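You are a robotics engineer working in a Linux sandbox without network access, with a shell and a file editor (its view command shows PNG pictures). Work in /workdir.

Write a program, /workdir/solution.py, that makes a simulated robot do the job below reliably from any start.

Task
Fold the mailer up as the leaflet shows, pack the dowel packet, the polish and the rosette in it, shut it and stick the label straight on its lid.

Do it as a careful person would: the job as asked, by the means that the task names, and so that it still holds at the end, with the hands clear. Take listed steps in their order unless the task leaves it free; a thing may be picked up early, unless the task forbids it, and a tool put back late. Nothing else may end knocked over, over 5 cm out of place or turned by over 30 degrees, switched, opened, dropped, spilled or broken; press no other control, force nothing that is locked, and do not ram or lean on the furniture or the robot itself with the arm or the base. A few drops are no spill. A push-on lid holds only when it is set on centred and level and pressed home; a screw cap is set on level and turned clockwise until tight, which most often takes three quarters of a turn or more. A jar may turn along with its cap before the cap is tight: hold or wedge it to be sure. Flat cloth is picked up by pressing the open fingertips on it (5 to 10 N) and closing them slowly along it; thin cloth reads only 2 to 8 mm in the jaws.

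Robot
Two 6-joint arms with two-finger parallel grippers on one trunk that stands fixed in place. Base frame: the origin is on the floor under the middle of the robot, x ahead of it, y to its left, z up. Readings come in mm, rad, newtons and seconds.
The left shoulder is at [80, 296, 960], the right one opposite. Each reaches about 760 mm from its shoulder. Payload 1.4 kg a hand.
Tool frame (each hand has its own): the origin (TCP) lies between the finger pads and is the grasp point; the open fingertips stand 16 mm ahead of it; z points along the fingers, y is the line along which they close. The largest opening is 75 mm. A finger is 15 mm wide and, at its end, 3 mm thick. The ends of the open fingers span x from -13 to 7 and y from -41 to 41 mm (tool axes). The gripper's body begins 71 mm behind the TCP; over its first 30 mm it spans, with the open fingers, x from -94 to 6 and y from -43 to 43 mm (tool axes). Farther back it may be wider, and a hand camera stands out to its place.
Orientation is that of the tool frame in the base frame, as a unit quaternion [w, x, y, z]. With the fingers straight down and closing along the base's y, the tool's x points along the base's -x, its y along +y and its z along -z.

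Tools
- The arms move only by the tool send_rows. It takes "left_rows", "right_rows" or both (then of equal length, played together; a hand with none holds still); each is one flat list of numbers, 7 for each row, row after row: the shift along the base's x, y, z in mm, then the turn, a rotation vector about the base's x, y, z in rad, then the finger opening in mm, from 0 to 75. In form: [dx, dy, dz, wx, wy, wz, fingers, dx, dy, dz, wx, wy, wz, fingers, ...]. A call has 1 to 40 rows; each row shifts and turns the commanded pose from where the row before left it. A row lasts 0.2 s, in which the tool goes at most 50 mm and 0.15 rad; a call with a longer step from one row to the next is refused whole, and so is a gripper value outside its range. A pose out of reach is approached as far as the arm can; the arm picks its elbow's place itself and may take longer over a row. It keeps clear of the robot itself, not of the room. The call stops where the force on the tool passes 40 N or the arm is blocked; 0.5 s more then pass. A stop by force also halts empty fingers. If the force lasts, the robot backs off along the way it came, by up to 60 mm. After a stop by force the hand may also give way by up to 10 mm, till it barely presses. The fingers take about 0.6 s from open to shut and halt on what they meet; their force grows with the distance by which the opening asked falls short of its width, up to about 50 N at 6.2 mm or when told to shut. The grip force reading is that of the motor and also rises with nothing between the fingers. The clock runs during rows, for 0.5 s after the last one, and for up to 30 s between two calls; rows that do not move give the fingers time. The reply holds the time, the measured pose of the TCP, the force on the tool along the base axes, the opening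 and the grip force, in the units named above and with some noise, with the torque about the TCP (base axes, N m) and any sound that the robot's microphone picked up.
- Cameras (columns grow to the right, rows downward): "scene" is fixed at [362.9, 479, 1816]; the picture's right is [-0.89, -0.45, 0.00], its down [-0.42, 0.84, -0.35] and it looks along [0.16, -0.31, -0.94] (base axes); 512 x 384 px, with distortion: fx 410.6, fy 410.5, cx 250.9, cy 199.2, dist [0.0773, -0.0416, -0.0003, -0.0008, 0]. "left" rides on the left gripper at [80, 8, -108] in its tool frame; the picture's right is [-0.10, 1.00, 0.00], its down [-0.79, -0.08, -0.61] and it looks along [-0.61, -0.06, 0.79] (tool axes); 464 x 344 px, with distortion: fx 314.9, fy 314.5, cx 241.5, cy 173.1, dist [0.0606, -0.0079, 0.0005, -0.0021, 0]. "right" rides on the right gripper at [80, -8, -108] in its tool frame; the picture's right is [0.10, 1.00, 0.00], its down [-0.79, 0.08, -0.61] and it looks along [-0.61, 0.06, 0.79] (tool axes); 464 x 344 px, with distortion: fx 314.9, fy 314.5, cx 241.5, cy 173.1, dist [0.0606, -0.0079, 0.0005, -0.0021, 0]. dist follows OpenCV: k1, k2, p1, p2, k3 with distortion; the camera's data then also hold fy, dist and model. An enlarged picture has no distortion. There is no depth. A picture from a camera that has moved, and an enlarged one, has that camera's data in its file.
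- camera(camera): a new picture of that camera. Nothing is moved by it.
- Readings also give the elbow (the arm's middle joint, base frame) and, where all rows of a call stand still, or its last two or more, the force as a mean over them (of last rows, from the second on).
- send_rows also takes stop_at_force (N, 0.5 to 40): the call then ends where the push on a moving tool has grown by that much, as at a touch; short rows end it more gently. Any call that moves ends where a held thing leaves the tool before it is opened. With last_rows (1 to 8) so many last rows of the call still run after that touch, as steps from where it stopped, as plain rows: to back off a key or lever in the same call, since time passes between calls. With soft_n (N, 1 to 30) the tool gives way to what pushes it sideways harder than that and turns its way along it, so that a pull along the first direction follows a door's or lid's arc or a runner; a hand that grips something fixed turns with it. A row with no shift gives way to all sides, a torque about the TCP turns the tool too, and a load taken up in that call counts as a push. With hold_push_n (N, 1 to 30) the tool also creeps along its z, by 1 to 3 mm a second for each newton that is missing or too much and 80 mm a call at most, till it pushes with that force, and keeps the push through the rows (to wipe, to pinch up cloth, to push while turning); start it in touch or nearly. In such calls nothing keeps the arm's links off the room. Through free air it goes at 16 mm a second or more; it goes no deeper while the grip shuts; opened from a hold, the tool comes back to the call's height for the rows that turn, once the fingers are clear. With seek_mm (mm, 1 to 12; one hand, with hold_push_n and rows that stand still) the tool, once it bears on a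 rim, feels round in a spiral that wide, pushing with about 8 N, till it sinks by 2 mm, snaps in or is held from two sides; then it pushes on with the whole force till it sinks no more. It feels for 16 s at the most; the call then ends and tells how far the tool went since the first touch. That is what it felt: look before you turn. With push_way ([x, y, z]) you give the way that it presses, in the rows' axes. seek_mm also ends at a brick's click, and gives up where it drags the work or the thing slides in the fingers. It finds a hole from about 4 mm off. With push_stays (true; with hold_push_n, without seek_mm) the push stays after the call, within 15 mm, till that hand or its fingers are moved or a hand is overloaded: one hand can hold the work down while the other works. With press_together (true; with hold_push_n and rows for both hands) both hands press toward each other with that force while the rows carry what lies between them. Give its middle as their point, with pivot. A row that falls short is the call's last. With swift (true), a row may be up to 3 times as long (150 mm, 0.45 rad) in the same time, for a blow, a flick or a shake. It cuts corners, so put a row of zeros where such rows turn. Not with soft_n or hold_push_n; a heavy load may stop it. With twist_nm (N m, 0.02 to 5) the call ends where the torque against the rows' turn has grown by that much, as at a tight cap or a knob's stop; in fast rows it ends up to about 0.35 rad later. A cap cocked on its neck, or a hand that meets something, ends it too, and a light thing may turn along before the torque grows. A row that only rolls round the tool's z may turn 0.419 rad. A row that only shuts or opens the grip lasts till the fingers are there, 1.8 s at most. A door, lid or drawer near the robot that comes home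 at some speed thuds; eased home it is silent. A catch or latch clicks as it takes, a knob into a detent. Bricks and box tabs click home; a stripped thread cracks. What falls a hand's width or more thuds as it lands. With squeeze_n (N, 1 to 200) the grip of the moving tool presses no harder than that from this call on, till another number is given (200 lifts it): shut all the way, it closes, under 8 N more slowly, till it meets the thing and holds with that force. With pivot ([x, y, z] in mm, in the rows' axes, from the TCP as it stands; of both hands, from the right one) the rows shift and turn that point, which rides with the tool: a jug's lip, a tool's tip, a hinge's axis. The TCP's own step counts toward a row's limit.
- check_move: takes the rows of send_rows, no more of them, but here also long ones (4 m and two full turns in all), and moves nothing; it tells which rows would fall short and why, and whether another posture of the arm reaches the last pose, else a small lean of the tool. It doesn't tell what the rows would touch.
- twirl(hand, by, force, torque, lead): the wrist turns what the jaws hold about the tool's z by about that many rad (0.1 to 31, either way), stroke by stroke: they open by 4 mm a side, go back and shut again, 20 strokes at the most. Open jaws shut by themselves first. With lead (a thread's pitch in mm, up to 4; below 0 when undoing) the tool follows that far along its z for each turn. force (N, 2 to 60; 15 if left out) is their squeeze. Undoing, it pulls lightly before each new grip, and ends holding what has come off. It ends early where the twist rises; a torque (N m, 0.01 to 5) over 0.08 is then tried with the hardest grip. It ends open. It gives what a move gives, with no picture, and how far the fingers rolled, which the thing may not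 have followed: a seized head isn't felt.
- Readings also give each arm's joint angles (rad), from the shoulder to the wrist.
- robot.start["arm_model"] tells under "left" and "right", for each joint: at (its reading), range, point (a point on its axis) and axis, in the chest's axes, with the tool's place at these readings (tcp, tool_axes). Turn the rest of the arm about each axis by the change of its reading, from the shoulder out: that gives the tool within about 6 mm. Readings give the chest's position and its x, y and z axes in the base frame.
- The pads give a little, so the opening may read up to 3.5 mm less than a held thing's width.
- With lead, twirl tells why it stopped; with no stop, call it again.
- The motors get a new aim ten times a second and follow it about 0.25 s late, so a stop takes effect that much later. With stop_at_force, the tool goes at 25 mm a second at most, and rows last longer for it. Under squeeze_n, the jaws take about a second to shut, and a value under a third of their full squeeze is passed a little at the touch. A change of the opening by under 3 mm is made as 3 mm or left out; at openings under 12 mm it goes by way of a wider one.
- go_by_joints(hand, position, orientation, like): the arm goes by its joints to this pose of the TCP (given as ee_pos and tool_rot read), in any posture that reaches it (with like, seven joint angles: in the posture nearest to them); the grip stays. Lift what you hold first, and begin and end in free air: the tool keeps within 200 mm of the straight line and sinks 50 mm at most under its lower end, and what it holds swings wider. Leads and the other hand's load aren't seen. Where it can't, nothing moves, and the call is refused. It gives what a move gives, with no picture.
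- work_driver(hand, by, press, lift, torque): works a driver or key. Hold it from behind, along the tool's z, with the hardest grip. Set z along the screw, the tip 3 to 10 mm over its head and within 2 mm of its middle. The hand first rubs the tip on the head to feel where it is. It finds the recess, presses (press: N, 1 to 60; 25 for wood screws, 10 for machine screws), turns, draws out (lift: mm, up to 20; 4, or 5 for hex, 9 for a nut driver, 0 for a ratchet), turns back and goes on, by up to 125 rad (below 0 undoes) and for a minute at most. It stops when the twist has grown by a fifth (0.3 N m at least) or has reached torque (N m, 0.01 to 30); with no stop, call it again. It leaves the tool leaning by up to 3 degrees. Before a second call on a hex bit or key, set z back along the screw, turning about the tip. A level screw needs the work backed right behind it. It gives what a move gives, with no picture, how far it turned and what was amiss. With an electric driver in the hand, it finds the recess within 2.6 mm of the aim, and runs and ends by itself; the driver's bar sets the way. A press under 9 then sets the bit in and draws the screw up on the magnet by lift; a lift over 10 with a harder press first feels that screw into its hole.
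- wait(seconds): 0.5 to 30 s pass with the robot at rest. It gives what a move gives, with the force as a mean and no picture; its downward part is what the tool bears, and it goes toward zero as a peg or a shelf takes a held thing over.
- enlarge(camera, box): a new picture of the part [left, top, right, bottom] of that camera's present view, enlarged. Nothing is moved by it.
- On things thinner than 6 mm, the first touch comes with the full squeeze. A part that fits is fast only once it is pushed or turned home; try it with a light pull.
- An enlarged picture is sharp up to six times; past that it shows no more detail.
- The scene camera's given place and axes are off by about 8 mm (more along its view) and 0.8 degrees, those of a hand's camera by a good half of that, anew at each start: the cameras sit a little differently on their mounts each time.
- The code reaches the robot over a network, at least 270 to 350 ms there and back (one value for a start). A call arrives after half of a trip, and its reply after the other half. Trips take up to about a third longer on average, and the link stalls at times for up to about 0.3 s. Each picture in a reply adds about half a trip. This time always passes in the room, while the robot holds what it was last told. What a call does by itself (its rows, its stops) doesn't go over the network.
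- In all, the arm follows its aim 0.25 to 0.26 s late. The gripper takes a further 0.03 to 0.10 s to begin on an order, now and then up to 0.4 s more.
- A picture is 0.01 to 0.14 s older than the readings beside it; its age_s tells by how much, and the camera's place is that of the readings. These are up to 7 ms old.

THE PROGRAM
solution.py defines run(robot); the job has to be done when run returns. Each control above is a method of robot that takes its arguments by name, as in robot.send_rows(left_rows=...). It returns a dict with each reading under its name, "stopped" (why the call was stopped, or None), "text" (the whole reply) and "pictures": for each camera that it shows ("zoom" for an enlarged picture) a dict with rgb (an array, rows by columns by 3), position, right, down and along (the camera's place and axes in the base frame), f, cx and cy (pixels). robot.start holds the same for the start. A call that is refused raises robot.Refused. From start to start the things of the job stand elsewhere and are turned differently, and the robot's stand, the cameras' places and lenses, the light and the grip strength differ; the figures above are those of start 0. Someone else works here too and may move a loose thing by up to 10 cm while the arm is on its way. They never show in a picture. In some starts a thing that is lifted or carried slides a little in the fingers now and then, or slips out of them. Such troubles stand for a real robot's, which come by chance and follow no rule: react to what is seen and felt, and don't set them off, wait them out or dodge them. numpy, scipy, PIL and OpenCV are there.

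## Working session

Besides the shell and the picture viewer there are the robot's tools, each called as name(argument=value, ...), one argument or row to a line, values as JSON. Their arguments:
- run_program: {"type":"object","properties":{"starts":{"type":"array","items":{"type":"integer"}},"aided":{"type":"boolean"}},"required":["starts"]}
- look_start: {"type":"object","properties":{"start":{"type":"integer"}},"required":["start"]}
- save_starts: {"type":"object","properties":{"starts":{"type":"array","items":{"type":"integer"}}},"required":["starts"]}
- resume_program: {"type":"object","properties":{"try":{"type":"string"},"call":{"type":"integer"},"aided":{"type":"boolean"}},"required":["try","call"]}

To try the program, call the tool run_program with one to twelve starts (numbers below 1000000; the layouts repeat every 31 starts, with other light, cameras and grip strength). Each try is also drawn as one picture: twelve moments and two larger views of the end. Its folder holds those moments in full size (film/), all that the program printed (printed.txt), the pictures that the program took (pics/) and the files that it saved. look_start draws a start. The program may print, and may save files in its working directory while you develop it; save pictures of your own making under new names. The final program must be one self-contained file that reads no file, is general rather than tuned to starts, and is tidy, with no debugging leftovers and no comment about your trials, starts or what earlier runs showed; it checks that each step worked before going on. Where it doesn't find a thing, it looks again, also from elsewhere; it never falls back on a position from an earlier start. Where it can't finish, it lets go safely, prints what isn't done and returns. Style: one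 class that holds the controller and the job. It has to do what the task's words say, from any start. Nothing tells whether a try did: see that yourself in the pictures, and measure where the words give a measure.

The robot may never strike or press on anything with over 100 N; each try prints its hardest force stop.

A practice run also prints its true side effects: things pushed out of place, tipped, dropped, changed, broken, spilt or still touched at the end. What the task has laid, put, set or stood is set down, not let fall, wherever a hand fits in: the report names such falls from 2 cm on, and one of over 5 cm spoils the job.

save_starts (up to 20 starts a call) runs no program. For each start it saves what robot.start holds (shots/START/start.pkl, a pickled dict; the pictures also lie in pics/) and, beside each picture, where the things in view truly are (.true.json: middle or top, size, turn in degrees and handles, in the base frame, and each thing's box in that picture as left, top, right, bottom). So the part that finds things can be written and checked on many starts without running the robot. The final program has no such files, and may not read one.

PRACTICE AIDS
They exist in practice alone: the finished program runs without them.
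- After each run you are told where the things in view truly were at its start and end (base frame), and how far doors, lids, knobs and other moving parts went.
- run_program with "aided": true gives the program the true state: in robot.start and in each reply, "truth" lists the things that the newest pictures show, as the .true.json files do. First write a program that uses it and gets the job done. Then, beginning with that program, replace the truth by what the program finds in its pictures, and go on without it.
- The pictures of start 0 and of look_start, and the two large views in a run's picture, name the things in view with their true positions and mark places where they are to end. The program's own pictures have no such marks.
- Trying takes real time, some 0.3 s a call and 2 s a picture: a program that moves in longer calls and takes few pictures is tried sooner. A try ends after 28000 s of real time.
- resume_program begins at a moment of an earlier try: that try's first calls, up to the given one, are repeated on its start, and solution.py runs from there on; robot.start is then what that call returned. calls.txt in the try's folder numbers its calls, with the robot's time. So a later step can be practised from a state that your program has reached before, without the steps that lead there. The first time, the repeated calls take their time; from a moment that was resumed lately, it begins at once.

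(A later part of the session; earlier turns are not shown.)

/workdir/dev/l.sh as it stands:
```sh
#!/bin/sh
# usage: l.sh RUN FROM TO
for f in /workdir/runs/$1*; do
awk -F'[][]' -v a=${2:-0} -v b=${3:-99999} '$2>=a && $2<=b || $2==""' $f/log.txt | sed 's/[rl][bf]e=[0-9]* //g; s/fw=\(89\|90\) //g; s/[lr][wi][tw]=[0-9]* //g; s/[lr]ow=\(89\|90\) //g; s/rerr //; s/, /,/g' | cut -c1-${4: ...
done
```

```bash
cd /workdir/dev; for n in 39 40 45 46; do echo "== $n"; ./l.sh 098_start$n 50 9999 170 | grep -v "unmoved\|MARK done" ; done
```

```text
== 39
[53] match 1 97.6 669.0 []
[53] seen [444.6,158.7,-176.3]  | true  (([457.0,164.0,743.0],-176.0),([457.0,168.0,741.0],-176.0)) 0.1
[53] MARK STEP find the blank t 154.9
[53] fold lift the lid 12.9
[53] plan right (1.5,27,5,-12,1) 12.9 [22.1,2.5,3.0] [0.0,-0.0,-1.0] [-0.6,-0.8,0.0] 62.0 16.5
[55] refine left [0.2,-0.6,0.7] 126.6 129
[57] hold l tipM [24.5,4.1,-0.2] err [2.4,1.6,-3.2] 0.6 F [-1.2,-0.1,18.4] g 61.9
[59] refine right [2.0,0.8,1.2] 72.5 79
[63] touch r tipM [28.4,224.1,4.8] err [1.4,2.3,0.2] 0.5 F [-0.1,-0.7,8.5] g 69.9
[64] loaded r tipM [29.8,213.0,5.8] err [2.8,-3.9,1.0] 0.6 F [1.2,7.0,4.5] g 70.6
[65] up r tipM [29.5,170.8,126.8] err [2.5,5.4,-11.9] 1.1 F [2.0,4.9,1.0] g 70.4
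[66] peek bw=26 l=15 t=4 | in ([457.0,164.0,743.0],-176.0)
[71] match 1 95.7 666.5 ['back wall','lid']
[73] match 2 88.5 996.9 []
[73] seen [444.6,158.8,-176.3] bw=6 l=-1 | true bw=6 l=-1 t=0 (([457.0,164.0,743.0],-176.0),([457.0,168.0,742.0],-176.0)) 3.4
[73] MARK lift the lid t 236.3
[73] fold tip up the blank 12.4
[73] plan right (1.5,64,(45,45),-15,1) 12.4 [28.8,-79.0,5.1] [0.2,0.2,-1.0] [0.7,-0.7,0.0] 36.0 15.0
[76] refine left [-1.8,1.1,0.6] 57.0 64
[78] hold l tipM [27.5,-83.1,0.1] err [-1.3,-4.1,-5.0] 0.7 F [-2.1,-0.8,17.0] g 35.9
[80] refine right [1.0,1.9,-1.0] 80.5 97
[84] [0,-1,6,0,0] plan [ 0. -0.  0.] extra [0. 0. 0.] r tipM [64.3,241.4,2.1] err [0.3,6.1,-1.7] 1.1 F [2.3,5.2,4.6] g 0.0
[85] [1,3,12,7,7] plan [ 0.  -0.1  0.2] extra [-0.4 -1.7 -0.7] r tipM [64.1,226.0,65.5] err [0.1,0.7,-4.9] 0.3 F [0.1,1.4,-0.9] g 0.0
[86] [2,7,18,17,17] plan [ 0.  -0.3  0.4] extra [ 0.1 -1.1  0.6] r tipM [64.5,190.6,139.7] err [0.5,-1.4,-3.1] 0.4 F [-1.6,1.0,-0.6] g 0.0
[87] [2,7,18,28,28] plan [ 0.  -0.4  0.3] extra [ 0.4 -0.2  1.4] r tipM [64.6,160.2,184.6] err [0.6,0.7,-2.5] 0.5 F [-0.4,0.2,-2.7] g 0.0
[88] [2,7,18,39,39] plan [ 0.  -0.4  0.2] extra [ 0.4 -0.1  1.8] r tipM [65.0,117.4,228.1] err [1.0,-0.6,2.6] 0.8 F [1.7,1.7,-1.4] g 0.0
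[89] [2,7,18,51,51] plan [ 0.  -0.5  0.1] extra [ 0.2 -0.3  1.4] r tipM [64.6,66.9,257.2] err [0.6,-0.3,1.0] 0.9 F [1.4,2.6,-1.3] g 0.0
[90] [2,7,18,64,64] plan [ 0.  -0.5  0. ] extra [ 0.1 -0.3  1.2] r tipM [61.6,7.3,280.3] err [-2.4,-1.5,4.4] 1.3 F [2.5,1.7,-0.6] g 0.0
[91] [2,7,18,64,64] plan [ 0.  -0.5  0. ] extra [ 0.3 -0.2  0.9] r tipM [62.3,6.6,283.0] err [-1.7,-2.2,7.2] 1.7 F [-1.8,0.8,-0.1] g 0.0
[92] peek row=0 bw=22 l=8 fw=59 t=1 | in ([455.0,193.0,791.0],-176.0)
[97] match 1 92.4 637.0 ['back wall']
[99] match 2 80.2 437.0 []
[99] seen [444.0,160.4,-177.7] fw=26 bw=6 l=-1 | true row=0 bw=8 l=0 t=1 (([456.0,166.0,745.0],-177.0),([456.0,170.0,744.0],-177.0)) 2.8
[99] MARK tip up the blank t 325.2
[99] fold raise the back wall None
[101] best 47.4 6 120
[101] target [504.0,145.4,24.8] ('left',22,array([ 503.96864524, 145.39060717,-335.1925132 ]))
[103] refine left [-1.0,0.2,-4.8] 91.5 95
[108] touch l tipM [-45.1,-1.3,1.7] err [3.1,-1.3,-6.2] 0.9 F [0.4,-0.2,6.9] g 59.8
[109] rubbed l tipM [-54.5,-2.1,1.2] err [2.7,-2.1,-0.5] 1.0 F [4.2,-0.2,2.8] g 59.8
[110] spy [-102.8,-1.4,-0.8] yaw 0.9 20.0 52
[111] rubbed l tipM [-60.0,-2.3,-1.4] err [5.2,-2.3,-3.1] 1.0 F [3.9,-1.4,1.8] g 59.8
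[112] spy [-89.1,-2.2,-3.7] yaw 0.3 28.0 35
[113] slid l tipM [-58.0,-4.1,-1.1] err [-2.8,-4.1,0.3] 1.2 F [1.7,-0.8,2.9] g 60.0
[114] spy [-89.2,3.5,-5.7] yaw -6.1 15.9 28
[115] slid l tipM [-58.4,-3.2,-0.0] err [-3.2,-3.2,1.4] 1.2 F [-2.0,-2.3,1.8] g 60.0
[116] spy [-86.5,4.1,-0.9] yaw -7.6 23.3 27
[117] slid l tipM [-57.5,-3.3,0.0] err [-2.3,-3.3,1.4] 1.3 F [-1.5,-4.4,0.2] g 60.0
[118] spy [-104.6,3.8,-3.5] yaw -5.8 17.6 56
[119] slid l tipM [-57.7,-3.6,-0.4] err [-2.5,-3.6,1.0] 0.9 F [-0.7,-3.4,1.2] g 60.0
[120] spy [-104.9,4.0,-2.5] yaw -5.9 20.9 56
[121] slid l tipM [-59.9,0.8,-1.2] err [-4.7,0.8,0.1] 1.0 F [-1.8,2.6,2.6] g 60.0
[122] spy [-106.9,3.7,-3.9] yaw -6.3 17.0 57
[123] slid l tipM [-58.0,-1.4,-0.7] err [-2.8,-1.4,0.7] 0.8 F [0.7,-2.1,1.7] g 60.0
[124] spy [-105.1,4.2,-2.7] yaw -5.5 22.0 56
[128] match 1 93.3 646.4 []
[128] seen [496.9,142.7,-334.4] fw=26 bw=7 l=-1 | true l=0 t=1 (([508.0,156.0,743.0],26.0),([510.0,153.0,742.0],26.0)) 0.6
[128] MARK relocated t 445.8
[128] fold raise the back wall 10.2
[128] plan left (0.0,-30,(45,45),0,-1) 10.2 [-176.4,-11.8,5.4] [0.3,-0.2,-0.9] [-0.6,-0.8,0.0] 36.0 15.0
[131] refine right [2.3,-0.8,-0.7] 74.0 77
[134] hold r tipM [-182.2,-8.5,0.4] err [-5.8,3.3,-5.0] 1.6 F [0.9,0.2,16.7] g 36.0
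[136] refine left [-1.5,2.6,0.0] 153.9 167
[138] [0,0,7] plan [ 0. -0.  0.] extra [0. 0. 0.] l tipM [-32.3,240.8,4.1] err [-2.3,1.2,-0.7] 0.5 F [1.6,0.1,-1.0] g 0.0
[139] [1,4,15] plan [ 0.  -0.1  0.3] extra [ 0.3 -0.3 -0. ] l tipM [-31.4,234.4,44.4] err [-1.4,0.3,-2.1] 0.5 F [-0.6,0.8,-2.3] g 0.0
[140] [3,10,25] plan [ 0.  -0.4  0.5] extra [ 0.4 -0.1  0.5] l tipM [-32.1,214.7,93.4] err [-2.1,0.9,-1.6] 0.4 F [0.0,1.4,-1.9] g 0.0
[141] [3,10,36] plan [ 0.  -0.5  0.5] extra [ 0.6 -0.2  0.8] l tipM [-31.0,191.0,125.4] err [-1.0,0.5,-1.2] 0.1 F [0.4,-0.3,-1.7] g 0.0
[142] [3,10,48] plan [ 0.  -0.6  0.3] extra [ 0.7 -0.3  1. ] l tipM [-29.3,160.2,154.2] err [0.7,-0.5,1.1] 0.4 F [0.7,1.9,-1.8] g 0.0
[143] [3,10,60] plan [ 0.  -0.7  0.2] extra [ 0.7 -0.3  0.8] l tipM [-28.8,125.3,174.8] err [1.2,0.3,1.7] 0.9 F [-0.0,1.6,-1.6] g 0.0
[144] [3,10,73] plan [ 0.  -0.7  0. ] extra [ 0.6 -0.5  0.4] l tipM [-28.6,84.2,185.4] err [1.4,-0.1,0.2] 0.6 F [-2.0,1.5,-0.8] g 0.0
[145] [1,9,86] plan [ 0.  -0.8 -0.1] extra [ 0.4 -0.5  0.4] l tipM [-29.5,45.9,163.4] err [0.5,-1.0,1.7] 0.8 F [-0.1,1.6,0.3] g 0.0
[146] [8,100] plan [ 0.  -1.  -0.3] extra [ 0.4 -0.4  0.2] l tipM [-28.2,20.7,127.5] err [1.8,-0.7,1.9] 0.6 F [-0.7,2.2,1.7] g 0.0
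[147] [6,114] plan [ 0.  -1.2 -0.7] extra [ 0.2 -0.4 -0. ] l tipM [-29.4,8.7,90.9] err [0.6,-2.4,4.1] 0.6 F [-0.1,0.6,2.5] g 0.0
[148] [4,128] plan [ 0.  -1.2 -1.1] extra [ 0.2 -0.3 -0.6] l tipM [-31.4,-2.1,65.1] err [-1.4,-3.7,1.1] 0.9 F [-2.5,2.3,2.7] g 0.0
[149] [4,143] plan [ 0.  -0.9 -1.4] extra [ 0.4  0.6 -0.3] l tipM [-30.6,-10.1,52.0] err [-0.6,2.4,2.6] 0.8 F [-2.0,3.3,3.4] g 0.0
[150] [4,158] plan [ 0.  -0.5 -1.5] extra [ 0.6 -0.6 -1.4] l tipM [-30.7,-18.6,35.4] err [-0.7,4.0,3.8] 1.3 F [-2.1,5.6,5.8] g 0.0
[151] [4,158] plan [ 0.  -0.5 -1.5] extra [ 0.7 -1.9 -2.3] l tipM [-30.8,-19.7,32.8] err [-0.8,2.9,1.2] 0.9 F [-0.5,4.7,6.0] g 0.0
[152] peek bw=145 l=29 fw=24 t=1 lbe=-20 | in ([508.0,156.0,743.0],26.0)
[158] match 1 78.3 353.5 ['back wall']
[160] match 2 71.9 408.9 ['back wall']
[160] Traceback (most recent call last):
  File "/workdir/dev/wrap.py",line 88,in go_on
    s.persist(step);s.mark('STEP '+name)
    ~~~~~~~~~^^^^^^
  File "/workdir/dev/job.py",line 2629,in persist
    if not step():
           ~~~~^^
  File "/workdir/dev/job.py",line 2485,in fold_once
    self.check(*outcomes)
    ~~~~~~~~~~^^^^^^^^^^^
  File "/workdir/dev/wrap.py",line 104,in check
    t=time.process_time();s.inspect(*outcomes);s.say('seen',s.place,' '.join(f'{short(n)}={a:.0f}' for n,a in s.angles.items() if abs(a)>.5),'| true',s.tang(),s.tplace(),
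                          ~~~~~~~~~^^^^^^^^^^^
  File "/workdir/dev/job.py",line 1350,in inspect
    if len(tried) == 4 or not self.look_over(doubtful,tried):
                              ~~~~~~~~~~~~~~^^^^^^^^^^^^^^^^^
  File "/workdir/dev/job.py",line 1363,in look_over
    self.travel(hand,q,75)
    ~~~~~~~~~~~^^^^^^^^^^^^^
  File "/workdir/dev/job.py",line 821,in travel
       ~~~~~~~~~^^^^^^^^^^^^^^^^^^^^^^^^^^^^^^^^^^^^^^^^^^^^^^^^^^^^^^^^^^^^^^^^
  File "/workdir/dev/job.py",line 622,in play
    reply = self.call("send_rows",**{hand + "_rows": rows},**options)
  File "/workdir/dev/wrap.py",line 39,in call
                                                                                                            ^^^^^^^^^^^^^^^^^^^^^^^^^^^^
TimeoutError: quorum

== 40
[50] survey right 10 72.3 True
[56] match 1 99.7 636.7 []
[56] seen [512.6,262.8,-109.9]  | true  (([501.0,268.0,743.0],-110.0),([497.0,270.0,741.0],-110.0)) 0.1
[56] MARK STEP find the blank t 148.8
[56] fold lift the lid None
[57] best 72.1 6 40
[57] target [557.6,157.8,17.6] ('left',17,array([467.55888404,172.84757217, 10.0864052 ]))
[59] refine left [-0.3,0.0,-0.9] 80.9 89
[65] touch l tipM [52.0,-1.8,6.2] err [3.9,-1.8,-1.8] 0.7 F [0.2,-1.5,6.1] g 59.8
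[66] rubbed l tipM [52.1,-1.6,6.5] err [-5.0,-1.6,0.3] 0.3 F [-3.4,0.3,7.7] g 59.7
[67] spy [81.9,-1.3,2.3] yaw -0.4 30.2 35
[68] rubbed l tipM [55.4,-1.5,6.9] err [-9.7,-1.5,0.7] 0.8 F [-3.4,0.9,8.7] g 59.7
[69] spy [82.6,-1.2,2.5] yaw -0.3 34.0 37
[70] rubbed l tipM [71.5,-0.2,4.0] err [-1.6,-0.2,-2.2] 0.4 F [-2.8,-1.1,5.4] g 59.8
[71] spy [86.3,-0.5,-0.0] yaw -1.8 28.7 32
[72] slid l tipM [56.4,-2.0,4.7] err [1.2,-2.0,0.7] 1.0 F [0.4,-3.0,1.9] g 60.0
[73] spy [85.9,1.2,0.3] yaw 7.5 27.1 32
[74] slid l tipM [57.0,2.0,5.0] err [1.9,2.0,1.0] 0.3 F [0.6,3.0,2.0] g 59.8
[75] spy [85.6,1.1,0.8] yaw 7.1 27.7 32
[76] slid l tipM [58.0,-3.0,4.5] err [2.9,-3.0,0.5] 0.7 F [2.8,-0.4,2.2] g 59.8
[77] spy [85.6,1.6,0.8] yaw 6.6 29.2 31
[78] slid l tipM [54.4,-1.7,5.6] err [-0.8,-1.7,1.6] 0.8 F [-3.0,0.8,2.2] g 59.8
[79] spy [85.3,1.7,1.6] yaw 6.2 30.0 33
[80] slid l tipM [57.1,-1.1,5.0] err [2.0,-1.1,1.0] 0.3 F [-3.6,0.6,2.9] g 59.8
[81] spy [85.4,1.8,1.1] yaw 5.1 30.7 33
[85] match 1 83.0 616.7 []
[85] seen [475.0,170.8,10.1]  | true  (([459.0,181.0,743.0],10.0),([460.0,177.0,742.0],10.0)) 0.5
[85] target [557.6,157.8,17.6] ('left',7,array([564.99191452,155.79181652, 17.5706076 ]))
[87] refine left [1.3,1.9,0.2] 96.4 99
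[90] touch l tipM [-51.2,-0.2,7.5] err [-3.1,-0.2,-0.5] 0.6 F [0.7,-0.1,7.6] g 59.8
[91] rubbed l tipM [-60.7,-0.5,5.7] err [-3.5,-0.5,-1.7] 1.0 F [1.8,-0.7,1.4] g 59.8
[92] spy [-92.6,1.0,1.6] yaw 1.0 46.0 62
[93] slid l tipM [-74.7,2.5,2.7] err [-19.5,2.5,-3.0] 4.1 F [-4.0,0.7,4.7] g 60.2
[94] spy [-87.6,3.9,0.5] yaw -5.5 48.3 53
[95] slid l tipM [-60.1,4.9,6.0] err [-4.9,4.9,0.2] 1.6 F [-2.9,4.1,3.9] g 60.0
[96] spy [-90.8,-2.8,1.0] yaw 0.2 53.0 62
[100] match 1 83.1 581.0 []
[100] seen [553.1,163.0,19.8]  | true  (([537.0,174.0,743.0],20.0),([539.0,170.0,742.0],20.0)) 0.9
[100] MARK relocated t 305.6
[100] fold lift the lid 8.2
[100] plan left (0.0,-27,5,0,-1) 8.2 [-33.1,-0.2,7.8] [0.6,0.4,-0.7] [-0.6,0.8,0.0] 62.0 10.9
[102] refine right [-0.6,-1.4,-0.8] 81.5 88
[107] STOPPED stopped in row 8 (right hand): the arm was blocked (hand on something outside); the commanded pose is now the measured one
[112] hold r tipM [-35.8,-4.9,4.8] err [-2.8,-4.7,-3.0] 0.7 F [0.6,0.3,9.9] g 62.1
[114] refine left [-1.0,0.5,1.6] 77.0 82
[117] touch l tipM [-28.4,222.1,3.6] err [-1.4,0.2,0.4] 0.6 F [1.8,-1.3,11.4] g 69.9
[118] loaded l tipM [-28.1,214.3,4.2] err [-1.1,-2.5,0.5] 0.8 F [-1.9,7.4,4.9] g 70.6
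[119] up l tipM [-32.3,145.6,131.0] err [-5.3,-19.8,-6.5] 3.7 F [-2.3,1.1,0.0] g 70.0
[120] peek l=7 t=0 | in ([538.0,174.0,743.0],20.0)
[127] touch l tipM [-28.1,224.0,3.6] err [-1.1,2.1,0.4] 0.3 F [-0.0,-2.1,9.1] g 69.9
[128] loaded l tipM [-27.0,212.9,4.7] err [0.0,-4.0,1.1] 1.3 F [-1.1,6.9,5.8] g 70.6
[129] up l tipM [-27.9,155.1,128.1] err [-0.9,-10.3,-9.3] 1.7 F [-2.1,2.4,-0.3] g 70.0
[130] peek bw=14 l=37 t=4 | in ([538.0,174.0,743.0],20.0)
[135] match 1 89.2 613.7 ['lid','back wall']
[137] match 2 83.5 949.5 []
[137] seen [553.7,162.9,19.8] bw=-3 l=16 | true l=11 t=0 (([538.0,173.0,743.0],20.0),([539.0,170.0,742.0],20.0)) 2.3
[137] MARK lift the lid t 420.8
[137] fold tip up the blank 11.0
[137] plan left (0.0,-64,(45,45),0,-1) 11.0 [-50.0,-71.0,6.0] [0.2,0.4,-0.9] [-0.9,-0.2,-0.3] 0.0 13.4
[140] refine right [1.8,-0.9,-1.2] 157.3 182
[142] hold r tipM [-56.5,-76.9,0.6] err [-6.5,-6.0,-5.4] 1.7 F [-1.7,-0.5,15.4] g 0.0
[144] refine left [1.1,0.8,-1.5] 143.2 173
[147] [0,16,0,0,0] plan [ 0. -0.  0.] extra [0. 0. 0.] l tipM [-63.0,238.1,16.9] err [1.0,4.2,-2.9] 0.7 F [0.7,2.5,-0.2] g 0.0
[148] [1,22,5,7,7] plan [ 0.  -0.1  0.2] extra [-0.  -0.7  0.3] l tipM [-63.8,213.0,90.2] err [0.2,-1.7,-1.2] 0.3 F [-0.5,0.3,-0.8] g 0.0
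[149] [2,27,9,17,17] plan [ 0.  -0.4  0.3] extra [-0.2 -0.1  0.7] l tipM [-64.0,174.5,154.6] err [-0.0,1.0,-3.3] 0.5 F [0.6,1.0,-2.4] g 0.0
[150] [2,27,9,28,28] plan [ 0.  -0.4  0.2] extra [-0.2 -0.   1.4] l tipM [-63.3,140.7,197.0] err [0.7,0.8,-0.4] 0.5 F [0.5,0.8,-1.6] g 0.0
[151] [2,27,9,39,39] plan [ 0.  -0.5  0.1] extra [-0.2 -0.2  1.4] l tipM [-64.3,95.2,233.4] err [-0.3,-1.3,1.8] 0.7 F [1.0,1.4,-1.5] g 0.0
[152] [2,27,9,51,51] plan [ 0.  -0.5  0. ] extra [-0.2 -0.   1.2] l tipM [-67.0,45.4,257.9] err [-3.0,0.7,0.3] 0.9 F [-2.2,1.9,-1.3] g 0.0
[153] [2,27,9,64,64] plan [ 0.  -0.5 -0.1] extra [ 0.2 -0.3  1. ] l tipM [-63.0,-15.2,275.2] err [1.0,-1.7,2.9] 0.9 F [-2.3,1.7,-1.0] g 0.0
[154] [2,27,9,64,64] plan [ 0.  -0.5 -0.1] extra [ 0.  -0.1  0.7] l tipM [-61.7,-16.3,275.8] err [2.3,-2.8,3.5] 1.2 F [2.0,0.3,0.8] g 0.0
[155] peek fw=60 bw=11 low=0 l=32 t=1 | in ([548.0,145.0,791.0],20.0)
[160] match 1 90.8 634.0 ['back wall']
[160] Traceback (most recent call last):
  File "/workdir/dev/wrap.py",line 88,in go_on
    s.persist(step);s.mark('STEP '+name)
    ~~~~~~~~~^^^^^^
  File "/workdir/dev/job.py",line 2629,in persist
    if not step():
           ~~~~^^
  File "/workdir/dev/job.py",line 2485,in fold_once
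    self.check(*outcomes)
    ~~~~~~~~~~^^^^^^^^^^^
  File "/workdir/dev/wrap.py",line 104,in check
    t=time.process_time();s.inspect(*outcomes);s.say('seen',s.place,' '.join(f'{short(n)}={a:.0f}' for n,a in s.angles.items() if abs(a)>.5),'| true',s.tang(),s.tplace(),
                          ~~~~~~~~~^^^^^^^^^^^
  File "/workdir/dev/job.py",line 1350,in inspect
    if len(tried) == 4 or not self.look_over(doubtful,tried):
                              ~~~~~~~~~~~~~~^^^^^^^^^^^^^^^^^
  File "/workdir/dev/job.py",line 1363,in look_over
    self.travel(hand,q,75)
    ~~~~~~~~~~~^^^^^^^^^^^^^
  File "/workdir/dev/job.py",line 821,in travel
       ~~~~~~~~~^^^^^^^^^^^^^^^^^^^^^^^^^^^^^^^^^^^^^^^^^^^^^^^^^^^^^^^^^^^^^^^^
  File "/workdir/dev/job.py",line 622,in play
    reply = self.call("send_rows",**{hand + "_rows": rows},**options)
  File "/workdir/dev/wrap.py",line 39,in call
                                                                                                            ^^^^^^^^^^^^^^^^^^^^^^^^^^^^
TimeoutError: quorum

== 45
[51] survey right 10 85.3 True
[57] match 1 98.8 617.8 []
[57] seen [465.7,339.8,-101.8]  | true  (([468.0,342.0,743.0],-102.0),([464.0,343.0,741.0],-102.0)) 0.1
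[57] MARK STEP find the blank t 150.3
[57] fold lift the lid None
[58] best 51.0 6 120
[58] target [405.7,249.8,-4.3] ('left',14,array([405.70963808,249.75739768, -4.32083752]))
[60] refine left [-0.4,-0.7,-0.2] 74.2 84
[66] touch l tipM [50.7,-0.6,7.3] err [2.5,-0.6,-0.6] 0.7 F [0.1,0.2,5.5] g 59.8
[67] rubbed l tipM [50.5,-1.5,7.0] err [-6.7,-1.5,-0.3] 0.7 F [-3.4,0.7,6.6] g 59.6
[68] spy [79.0,-1.6,2.9] yaw 0.1 21.7 27
[69] rubbed l tipM [57.6,-0.7,7.1] err [-7.5,-0.7,-0.1] 0.9 F [-3.1,2.9,8.6] g 59.6
[70] spy [89.8,-1.0,3.1] yaw -0.7 22.8 35
[71] rubbed l tipM [75.1,0.1,3.9] err [2.0,0.1,-3.4] 0.7 F [-2.0,0.6,3.6] g 59.8
[72] spy [92.2,-1.3,0.2] yaw -2.5 21.3 32
[73] slid l tipM [54.0,-6.5,5.5] err [-1.2,-6.5,1.7] 1.6 F [1.2,2.8,2.6] g 59.8
[74] spy [85.8,2.1,0.8] yaw 8.0 15.7 16
[75] slid l tipM [55.0,-5.9,5.3] err [-0.2,-5.9,1.4] 1.7 F [-1.4,-3.0,2.8] g 59.8
[76] spy [86.3,2.6,0.6] yaw 7.4 16.8 17
[77] slid l tipM [56.2,1.0,5.3] err [1.0,1.0,1.4] 0.6 F [1.0,1.6,2.3] g 59.8
[78] spy [85.8,2.7,1.3] yaw 7.7 21.4 26
[79] slid l tipM [61.7,2.9,4.5] err [6.5,2.9,0.6] 1.3 F [3.6,1.4,2.5] g 60.0
[80] spy [93.7,2.7,0.9] yaw 7.1 19.8 39
[84] match 1 81.8 588.9 []
[84] seen [416.5,251.8,-4.4]  | true low=0 (([415.0,258.0,743.0],-4.0),([415.0,254.0,742.0],-4.0)) 0.5
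[84] MARK relocated t 246.2
[84] fold lift the lid 9.3
[84] plan left (0.0,-27,5,0,-1) 9.3 [-37.7,-27.4,6.7] [0.1,0.5,-0.8] [-1.0,0.3,0.0] 36.0 13.3
[87] refine right [0.1,-1.6,-1.1] 117.2 134
[90] hold r tipM [-40.0,-32.7,1.2] err [-2.3,-5.3,-5.5] 1.2 F [-1.7,-2.3,15.2] g 36.1
[92] refine left [-0.1,2.4,0.8] 69.7 73
[95] touch l tipM [-28.3,222.5,2.6] err [-1.3,0.6,-0.6] 0.3 F [0.0,-0.6,7.1] g 69.9
[96] loaded l tipM [-27.8,213.6,3.1] err [-0.8,-3.3,0.5] 0.7 F [0.6,7.2,2.2] g 70.6
[97] up l tipM [-32.3,144.8,128.8] err [-5.3,-20.7,-7.7] 5.3 F [-0.2,1.1,-1.1] g 69.9
[98] peek fw=1 bw=0 low=0 l=0 | in ([415.0,258.0,743.0],-4.0)
[103] touch l tipM [-26.6,223.1,2.7] err [0.4,1.3,-0.5] 0.4 F [-0.2,-0.6,8.1] g 69.9
[104] loaded l tipM [-26.0,212.9,3.0] err [1.0,-3.9,0.4] 1.2 F [1.6,8.2,3.0] g 70.6
[105] up l tipM [-27.4,159.4,129.8] err [-0.4,-6.0,-6.7] 1.8 F [1.9,2.9,0.2] g 70.2
[106] peek fw=1 bw=14 low=0 l=35 t=4 | in ([416.0,258.0,743.0],-5.0)
[112] match 1 90.2 620.3 ['lid','back wall']
[114] match 2 82.2 934.3 []
[114] seen [418.2,251.4,-4.6] bw=-10 l=23 | true low=0 l=10 t=0 (([416.0,258.0,743.0],-5.0),([416.0,254.0,742.0],-5.0)) 3.9
[114] MARK lift the lid t 347.9
[114] fold tip up the blank 9.4
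[114] plan left (3.5,-64,(45,45),35,-1) 9.4 [-35.1,-76.7,6.7] [0.1,0.5,-0.8] [-1.0,0.2,0.0] 36.0 14.4
[118] refine right [1.6,-1.0,-0.7] 133.2 162
[121] hold r tipM [-39.5,-82.0,1.0] err [-4.4,-5.3,-5.7] 1.3 F [-1.1,-0.2,18.8] g 35.9
[123] refine left [-0.6,1.2,-1.9] 103.1 143
[125] [0,23,0,0,0] plan [ 0. -0.  0.] extra [0. 0. 0.] l tipM [-65.1,228.1,39.2] err [-1.1,-0.1,-2.4] 0.6 F [1.2,1.8,-0.8] g 0.0
[126] [1,30,5,7,7] plan [ 0.  -0.2  0.2] extra [0.  0.1 0.4] l tipM [-65.0,201.1,111.1] err [-1.0,-0.2,1.3] 0.5 F [0.3,2.1,-0.5] g 0.0
[127] [2,37,9,17,17] plan [ 0.  -0.4  0.2] extra [ 0.3 -0.   0.1] l tipM [-62.9,156.7,169.9] err [1.1,0.1,0.9] 0.8 F [0.4,2.5,0.1] g 0.0
[128] [2,37,9,28,28] plan [ 0.  -0.5  0.1] extra [ 0.2 -0.  -0. ] l tipM [-65.4,120.4,203.9] err [-1.4,-1.5,-0.9] 0.7 F [-0.1,1.7,-0.2] g 0.0
[129] [2,37,9,39,39] plan [ 0.  -0.5  0. ] extra [0.3 0.2 0.2] l tipM [-62.7,77.8,236.7] err [1.3,-0.3,1.5] 0.5 F [-0.3,2.1,0.5] g 0.0
[130] [2,37,9,51,51] plan [ 0.  -0.5 -0.1] extra [ 0.1  0.3 -0. ] l tipM [-63.6,26.1,259.2] err [0.4,-0.5,1.9] 0.5 F [0.5,0.9,0.9] g 0.0
[131] [2,37,9,64,64] plan [ 0.  -0.4 -0.2] extra [ 0.2  0.2 -0.4] l tipM [-64.5,-30.1,268.0] err [-0.5,0.7,-0.2] 0.4 F [0.4,1.4,0.5] g 0.0
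[132] peek row=0 low=0 | in ([416.0,258.0,743.0],-5.0)
[138] match 1 90.1 619.8 ['back wall','front wall']
[140] match 2 84.1 1039.9 []
[140] seen [418.3,251.4,-4.6] bw=-10 l=24 | true low=0 l=10 t=0 (([416.0,258.0,743.0],-5.0),([416.0,254.0,742.0],-5.0)) 3.7
[140] MARK tip up the blank t 437.5
[140] fold tip up the blank 11.4
[140] plan left (3.5,30,(45,20),35,-1) 11.4 [-35.1,-76.7,6.7] [0.1,0.5,-0.8] [-1.0,0.2,0.0] 36.0 14.4
[144] refine right [2.0,-0.6,-0.1] 146.6 171
[146] hold r tipM [-37.5,-82.7,1.7] err [-2.4,-6.0,-5.0] 1.4 F [-1.2,-0.8,18.0] g 36.1
[148] refine left [-0.3,-0.3,-2.9] 37.7 90
[150] [0,24,0,0,0] plan [ 0. -0.  0.] extra [0. 0. 0.] l tipM [29.5,228.4,36.2] err [-0.5,-0.9,-3.6] 0.5 F [1.4,3.1,-0.1] g 0.0
[151] [1,32,5,7,7] plan [ 0.  -0.2  0.2] extra [-0.2  0.2  0.6] l tipM [29.5,201.2,110.0] err [-0.5,0.1,-0.3] 0.6 F [1.7,2.0,-0.6] g 0.0
[152] [2,38,9,17,17] plan [ 0.  -0.4  0.2] extra [-0.1  0.2  0.7] l tipM [31.1,152.5,172.4] err [1.1,-1.6,2.0] 0.9 F [1.2,1.3,0.2] g 0.0
[153] [2,38,9,28,28] plan [ 0.  -0.5  0.1] extra [-0.3  0.4  0.4] l tipM [30.7,118.6,206.3] err [0.7,-0.7,0.6] 0.9 F [0.5,2.1,-1.0] g 0.0
[154] [2,38,9,39,39] plan [ 0.  -0.5  0. ] extra [-0.5  0.5  0.4] l tipM [29.1,74.6,236.2] err [-0.9,-0.7,0.6] 0.8 F [0.9,1.4,0.4] g 0.0
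[155] [2,38,9,51,51] plan [ 0.  -0.5 -0.1] extra [-0.3  0.5  0.3] l tipM [30.4,24.3,256.5] err [0.4,0.6,-0.5] 0.8 F [1.1,1.1,0.4] g 0.0
[156] [2,38,9,64,64] plan [ 0.  -0.4 -0.2] extra [-0.4  0.5  0.4] l tipM [29.3,-33.0,267.1] err [-0.7,0.5,-0.2] 0.6 F [1.3,1.5,1.4] g 0.0
[157] peek row=0 low=0 | in ([416.0,258.0,743.0],-5.0)
[163] match 1 90.6 622.1 ['back wall','front wall']
[165] match 2 85.7 1076.7 []
[165] seen [418.5,251.3,-4.7] bw=-10 l=23 | true low=0 l=10 t=0 (([416.0,258.0,743.0],-5.0),([416.0,254.0,742.0],-5.0)) 2.5
[165] MARK tip up the blank t 524.1
[165] fold tip up the blank 13.3
[165] plan left (3.5,-30,(45,45),35,-1) 13.3 [-35.1,-76.7,6.7] [0.1,0.5,-0.8] [-1.0,0.2,0.0] 36.0 14.4
[169] refine right [2.2,-0.7,0.1] 142.4 173
[171] hold r tipM [-35.4,-80.3,1.5] err [-0.3,-3.6,-5.2] 0.8 F [-1.2,-0.7,18.5] g 36.1
[173] refine left [-0.6,1.5,-3.1] 85.9 135
[175] [0,24,0,0,0] plan [ 0. -0.  0.] extra [0. 0. 0.] l tipM [-31.0,228.5,34.2] err [-1.0,-1.4,-3.7] 0.7 F [1.4,2.0,-0.6] g 0.0
[176] [1,31,5,7,7] plan [ 0.  -0.2  0.2] extra [-0.2  0.3  0.7] l tipM [-29.2,202.3,108.7] err [0.8,-0.4,0.3] 0.8 F [0.1,2.9,-0.6] g 0.0
[177] [2,37,9,17,17] plan [ 0.  -0.4  0.2] extra [-0.3  0.4  0.8] l tipM [-29.8,154.6,172.4] err [0.2,-1.4,3.1] 0.5 F [1.3,2.9,-0.4] g 0.0
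[178] [2,37,9,28,28] plan [ 0.  -0.5  0.1] extra [-0.2  0.4  0.2] l tipM [-30.2,120.4,206.8] err [-0.2,-0.9,1.8] 0.6 F [0.2,2.2,0.1] g 0.0
[179] [2,37,9,39,39] plan [ 0.  -0.5  0. ] extra [-0.   0.5 -0.2] l tipM [-30.2,77.7,236.3] err [-0.2,0.3,0.9] 0.4 F [0.9,1.8,0.7] g 0.0
[180] [2,37,9,51,51] plan [ 0.  -0.5 -0.1] extra [ 0.2  0.3 -0.4] l tipM [-30.4,26.1,256.3] err [-0.4,0.1,-0.9] 0.4 F [-0.1,1.4,0.4] g 0.0
[181] [2,37,9,64,64] plan [ 0.  -0.4 -0.2] extra [ 0.2  0.3 -0.3] l tipM [-29.6,-30.6,268.1] err [0.4,0.8,0.1] 0.4 F [1.6,1.5,0.8] g 0.0
[182] peek row=0 low=0 | in ([416.0,258.0,743.0],-5.0)
[188] match 1 89.9 619.0 ['back wall','front wall']
[190] match 2 82.5 927.5 []
[190] seen [418.6,251.4,-4.7] bw=-11 l=25 | true low=0 l=10 t=0 (([416.0,258.0,743.0],-5.0),([416.0,254.0,742.0],-5.0)) 3.6
[190] MARK tip up the blank t 608.7
[190] fold tip up the blank 13.0
[190] Traceback (most recent call last):
  File "/workdir/dev/wrap.py",line 88,in go_on
    s.persist(step);s.mark('STEP '+name)
    ~~~~~~~~~^^^^^^
  File "/workdir/dev/job.py",line 2629,in persist
    if not step():
           ~~~~^^
  File "/workdir/dev/job.py",line 2482,in fold_once
    self.begin(name)
    ~~~~~~~~~~^^^^^^
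  File "/workdir/dev/wrap.py",line 97,in begin
                                          ^^^^^^^^^^^^^^^^^^^^^^^^^^^^^^^^^
TimeoutError: tries tip up the blank

== 46
[50] survey right 10 97.1 True
[55] match 1 90.1 548.4 []
[55] seen [432.5,344.0,153.6]  | true  (([432.0,341.0,743.0],154.0),([434.0,345.0,741.0],154.0)) 0.1
[55] MARK STEP find the blank t 141.2
[55] fold lift the lid None
[56] best 68.7 6 120
[56] target [522.5,194.0,356.1] ('left',22,array([522.46598612,193.96876313, -3.88269237]))
[58] refine left [-0.6,2.0,1.9] 86.0 88
[64] touch l tipM [-47.5,-1.0,8.2] err [0.7,-1.0,0.3] 0.4 F [0.1,-0.3,5.7] g 59.8
[65] rubbed l tipM [-55.1,1.1,8.3] err [2.1,1.1,0.1] 0.4 F [3.9,1.3,2.8] g 59.8
[66] spy [-83.6,0.7,4.3] yaw 0.2 47.0 47
[67] rubbed l tipM [-61.6,1.6,6.3] err [3.6,1.6,-1.9] 1.0 F [4.7,1.6,1.9] g 59.8
[68] spy [-89.3,1.1,1.5] yaw 0.7 47.0 55
[69] slid l tipM [-56.5,-2.0,5.4] err [-1.3,-2.0,-1.0] 0.8 F [-1.2,-3.1,1.6] g 59.8
[70] spy [-87.0,5.4,1.6] yaw -7.0 47.0 49
[71] slid l tipM [-55.9,-0.6,5.2] err [-0.7,-0.6,-1.1] 0.6 F [-0.2,-3.2,-0.1] g 59.8
[72] spy [-86.1,5.3,1.2] yaw -6.5 47.0 48
[73] slid l tipM [-57.6,1.5,4.4] err [-2.5,1.5,-2.0] 1.0 F [0.7,-3.6,0.5] g 59.8
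[74] spy [-86.3,5.3,1.2] yaw -6.3 48.5 50
[75] slid l tipM [-58.3,1.8,4.5] err [-3.1,1.8,-1.9] 1.3 F [-0.6,1.2,1.7] g 59.8
[76] spy [-85.9,5.2,1.1] yaw -8.2 48.4 50
[77] slid l tipM [-64.2,2.0,3.5] err [-9.0,2.0,-2.8] 2.1 F [-3.1,0.3,2.7] g 60.2
[78] spy [-94.0,4.5,0.3] yaw -7.0 40.9 60
[79] slid l tipM [-64.5,2.3,3.7] err [-9.3,2.3,-2.7] 2.1 F [-3.0,-0.4,3.2] g 60.2
[80] spy [-94.4,4.7,0.4] yaw -6.9 41.0 63
[84] match 1 92.0 582.0 []
[84] seen [513.9,199.2,-3.1]  | true  (([516.0,204.0,743.0],-3.0),([516.0,200.0,742.0],-3.0)) 0.2
[84] MARK relocated t 260.3
[84] fold lift the lid 6.8
[84] plan left (1.5,-27,5,12,-1) 6.8 [-18.1,-10.8,7.5] [0.4,0.5,-0.8] [-0.7,0.7,-0.0] 62.0 11.1
[87] refine right [-0.4,-2.7,-0.8] 103.6 118
[90] hold r tipM [-25.7,-11.2,0.0] err [-7.6,-0.3,-7.5] 1.6 F [-0.6,-0.6,12.4] g 61.9
[92] refine left [-1.5,0.6,2.1] 76.0 77
[100] touch l tipM [-30.3,222.0,4.2] err [-3.3,0.2,-0.4] 0.7 F [-0.1,-0.9,7.7] g 69.6
[101] loaded l tipM [-28.3,213.7,3.8] err [-1.3,-3.2,-0.4] 0.8 F [1.6,6.2,2.2] g 70.3
[102] up l tipM [-35.4,144.9,129.3] err [-8.4,-20.5,-8.8] 4.0 F [0.7,0.1,-1.4] g 70.0
[103] peek l=6 fw=0 | in ([516.0,204.0,743.0],-3.0)
[110] touch l tipM [-29.4,224.3,3.8] err [-2.4,2.5,-0.9] 0.6 F [0.1,-0.6,8.7] g 70.0
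[111] loaded l tipM [-27.2,213.4,4.5] err [-0.2,-3.5,0.8] 1.0 F [2.0,8.3,3.1] g 70.7
[112] up l tipM [-28.2,155.5,128.5] err [-1.2,-10.0,-9.2] 1.9 F [1.3,1.6,-1.2] g 70.3
[113] peek l=39 t=4 bw=12 fw=0 | in ([516.0,204.0,743.0],-3.0)
[119] match 1 90.1 587.9 ['lid','back wall']
[121] match 2 88.3 316.0 []
[121] seen [514.3,199.2,-3.1] bw=-1 l=14 | true l=12 t=0 (([516.0,204.0,743.0],-3.0),([516.0,200.0,741.0],-3.0)) 2.0
[121] MARK lift the lid t 374.5
[121] fold tip up the blank 9.8
[121] plan left (3.5,-64,(45,45),35,-1) 9.8 [-55.4,-76.1,6.0] [0.2,0.4,-0.9] [-0.9,0.5,0.0] 36.0 15.0
[125] refine right [1.0,-0.6,-1.0] 200.1 231
[128] hold r tipM [-59.3,-81.5,-1.6] err [-3.9,-5.4,-7.6] 1.5 F [-0.3,1.9,17.8] g 36.0
[130] refine left [0.3,-2.2,-0.4] 51.5 54
[135] [0,14,0,0,0] plan [ 0. -0.  0.] extra [0. 0. 0.] l tipM [-65.4,235.2,15.4] err [-1.4,1.1,-1.4] 0.2 F [1.1,1.8,-1.3] g 0.0
[136] [1,20,5,7,7] plan [ 0.  -0.1  0.2] extra [ 0.3 -0.2  0.1] l tipM [-63.4,216.6,86.2] err [0.6,-0.1,-1.6] 0.3 F [1.7,1.1,-0.5] g 0.0
[137] [2,25,9,17,17] plan [ 0.  -0.4  0.3] extra [-0.1 -0.1  0.5] l tipM [-64.0,178.1,152.3] err [0.0,-0.4,-1.6] 0.5 F [1.1,2.0,-1.7] g 0.0
[138] [2,25,9,28,28] plan [ 0.  -0.4  0.2] extra [-0.3  0.1  0.8] l tipM [-63.1,148.3,196.2] err [0.9,2.3,2.1] 0.5 F [1.9,2.2,-0.1] g 0.0
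[139] [2,25,9,39,39] plan [ 0.  -0.5  0.1] extra [-0.1 -0.4  0.3] l tipM [-62.9,105.1,231.5] err [1.1,1.2,1.9] 0.5 F [1.6,2.5,-0.5] g 0.0
[140] [2,25,9,51,51] plan [ 0.  -0.5  0. ] extra [-0.1 -0.6  0. ] l tipM [-64.2,52.8,258.1] err [-0.2,-0.1,1.1] 0.2 F [1.4,2.4,-0.1] g 0.0
[141] [2,25,9,64,64] plan [ 0.  -0.5 -0.1] extra [ 0.1 -0.7 -0.2] l tipM [-65.7,-6.0,275.5] err [-1.7,-1.0,1.8] 0.6 F [0.7,2.1,0.9] g 0.0
[142] peek l=35 t=2 bw=11 low=0 fw=56 | in ([515.0,178.0,789.0],-3.0)
[148] match 1 87.7 570.9 ['front wall','back wall']
[150] match 2 86.7 987.8 []
[150] seen [514.1,198.3,-3.3] fw=12 bw=-2 l=13 lfe=-8 | true l=12 t=0 bw=-1 low=0 (([516.0,202.0,744.0],-3.0),([515.0,198.0,742.0],-3.0)) 1.8
[150] MARK tip up the blank t 465.6
[150] fold tip up the blank None
[150] Traceback (most recent call last):
  File "/workdir/dev/wrap.py",line 88,in go_on
    s.persist(step);s.mark('STEP '+name)
    ~~~~~~~~~^^^^^^
  File "/workdir/dev/job.py",line 2629,in persist
    if not step():
           ~~~~^^
  File "/workdir/dev/job.py",line 2489,in fold_once
    self.relocate(self.outlook(next_folds))
    ~~~~~~~~~~~~~^^^^^^^^^^^^^^^^^^^^^^^^^^
  File "/workdir/dev/job.py",line 2445,in relocate
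    self.look_round()
    ~~~~~~~~~~~~~~~^^
  File "/workdir/dev/job.py",line 2357,in look_round
    self.park(*SIDES)
    ~~~~~~~~~^^^^^^^^
  File "/workdir/dev/job.py",line 834,in park
    self.go(hand,*aside)
    ~~~~~~~^^^^^^^^^^^^^^
  File "/workdir/dev/job.py",line 826,in go
    self.travel(hand,self.inverse(hand,tip,R),opening,load)
    ~~~~~~~~~~~^^^^^^^^^^^^^^^^^^^^^^^^^^^^^^^^^^^^^^^^^^^^^^^^^
  File "/workdir/dev/job.py",line 821,in travel
       ~~~~~~~~~^^^^^^^^^^^^^^^^^^^^^^^^^^^^^^^^^^^^^^^^^^^^^^^^^^^^^^^^^^^^^^^^
  File "/workdir/dev/job.py",line 622,in play
    reply = self.call("send_rows",**{hand + "_rows": rows},**options)
  File "/workdir/dev/wrap.py",line 39,in call
                                                                                                            ^^^^^^^^^^^^^^^^^^^^^^^^^^^^
TimeoutError: quorum
```

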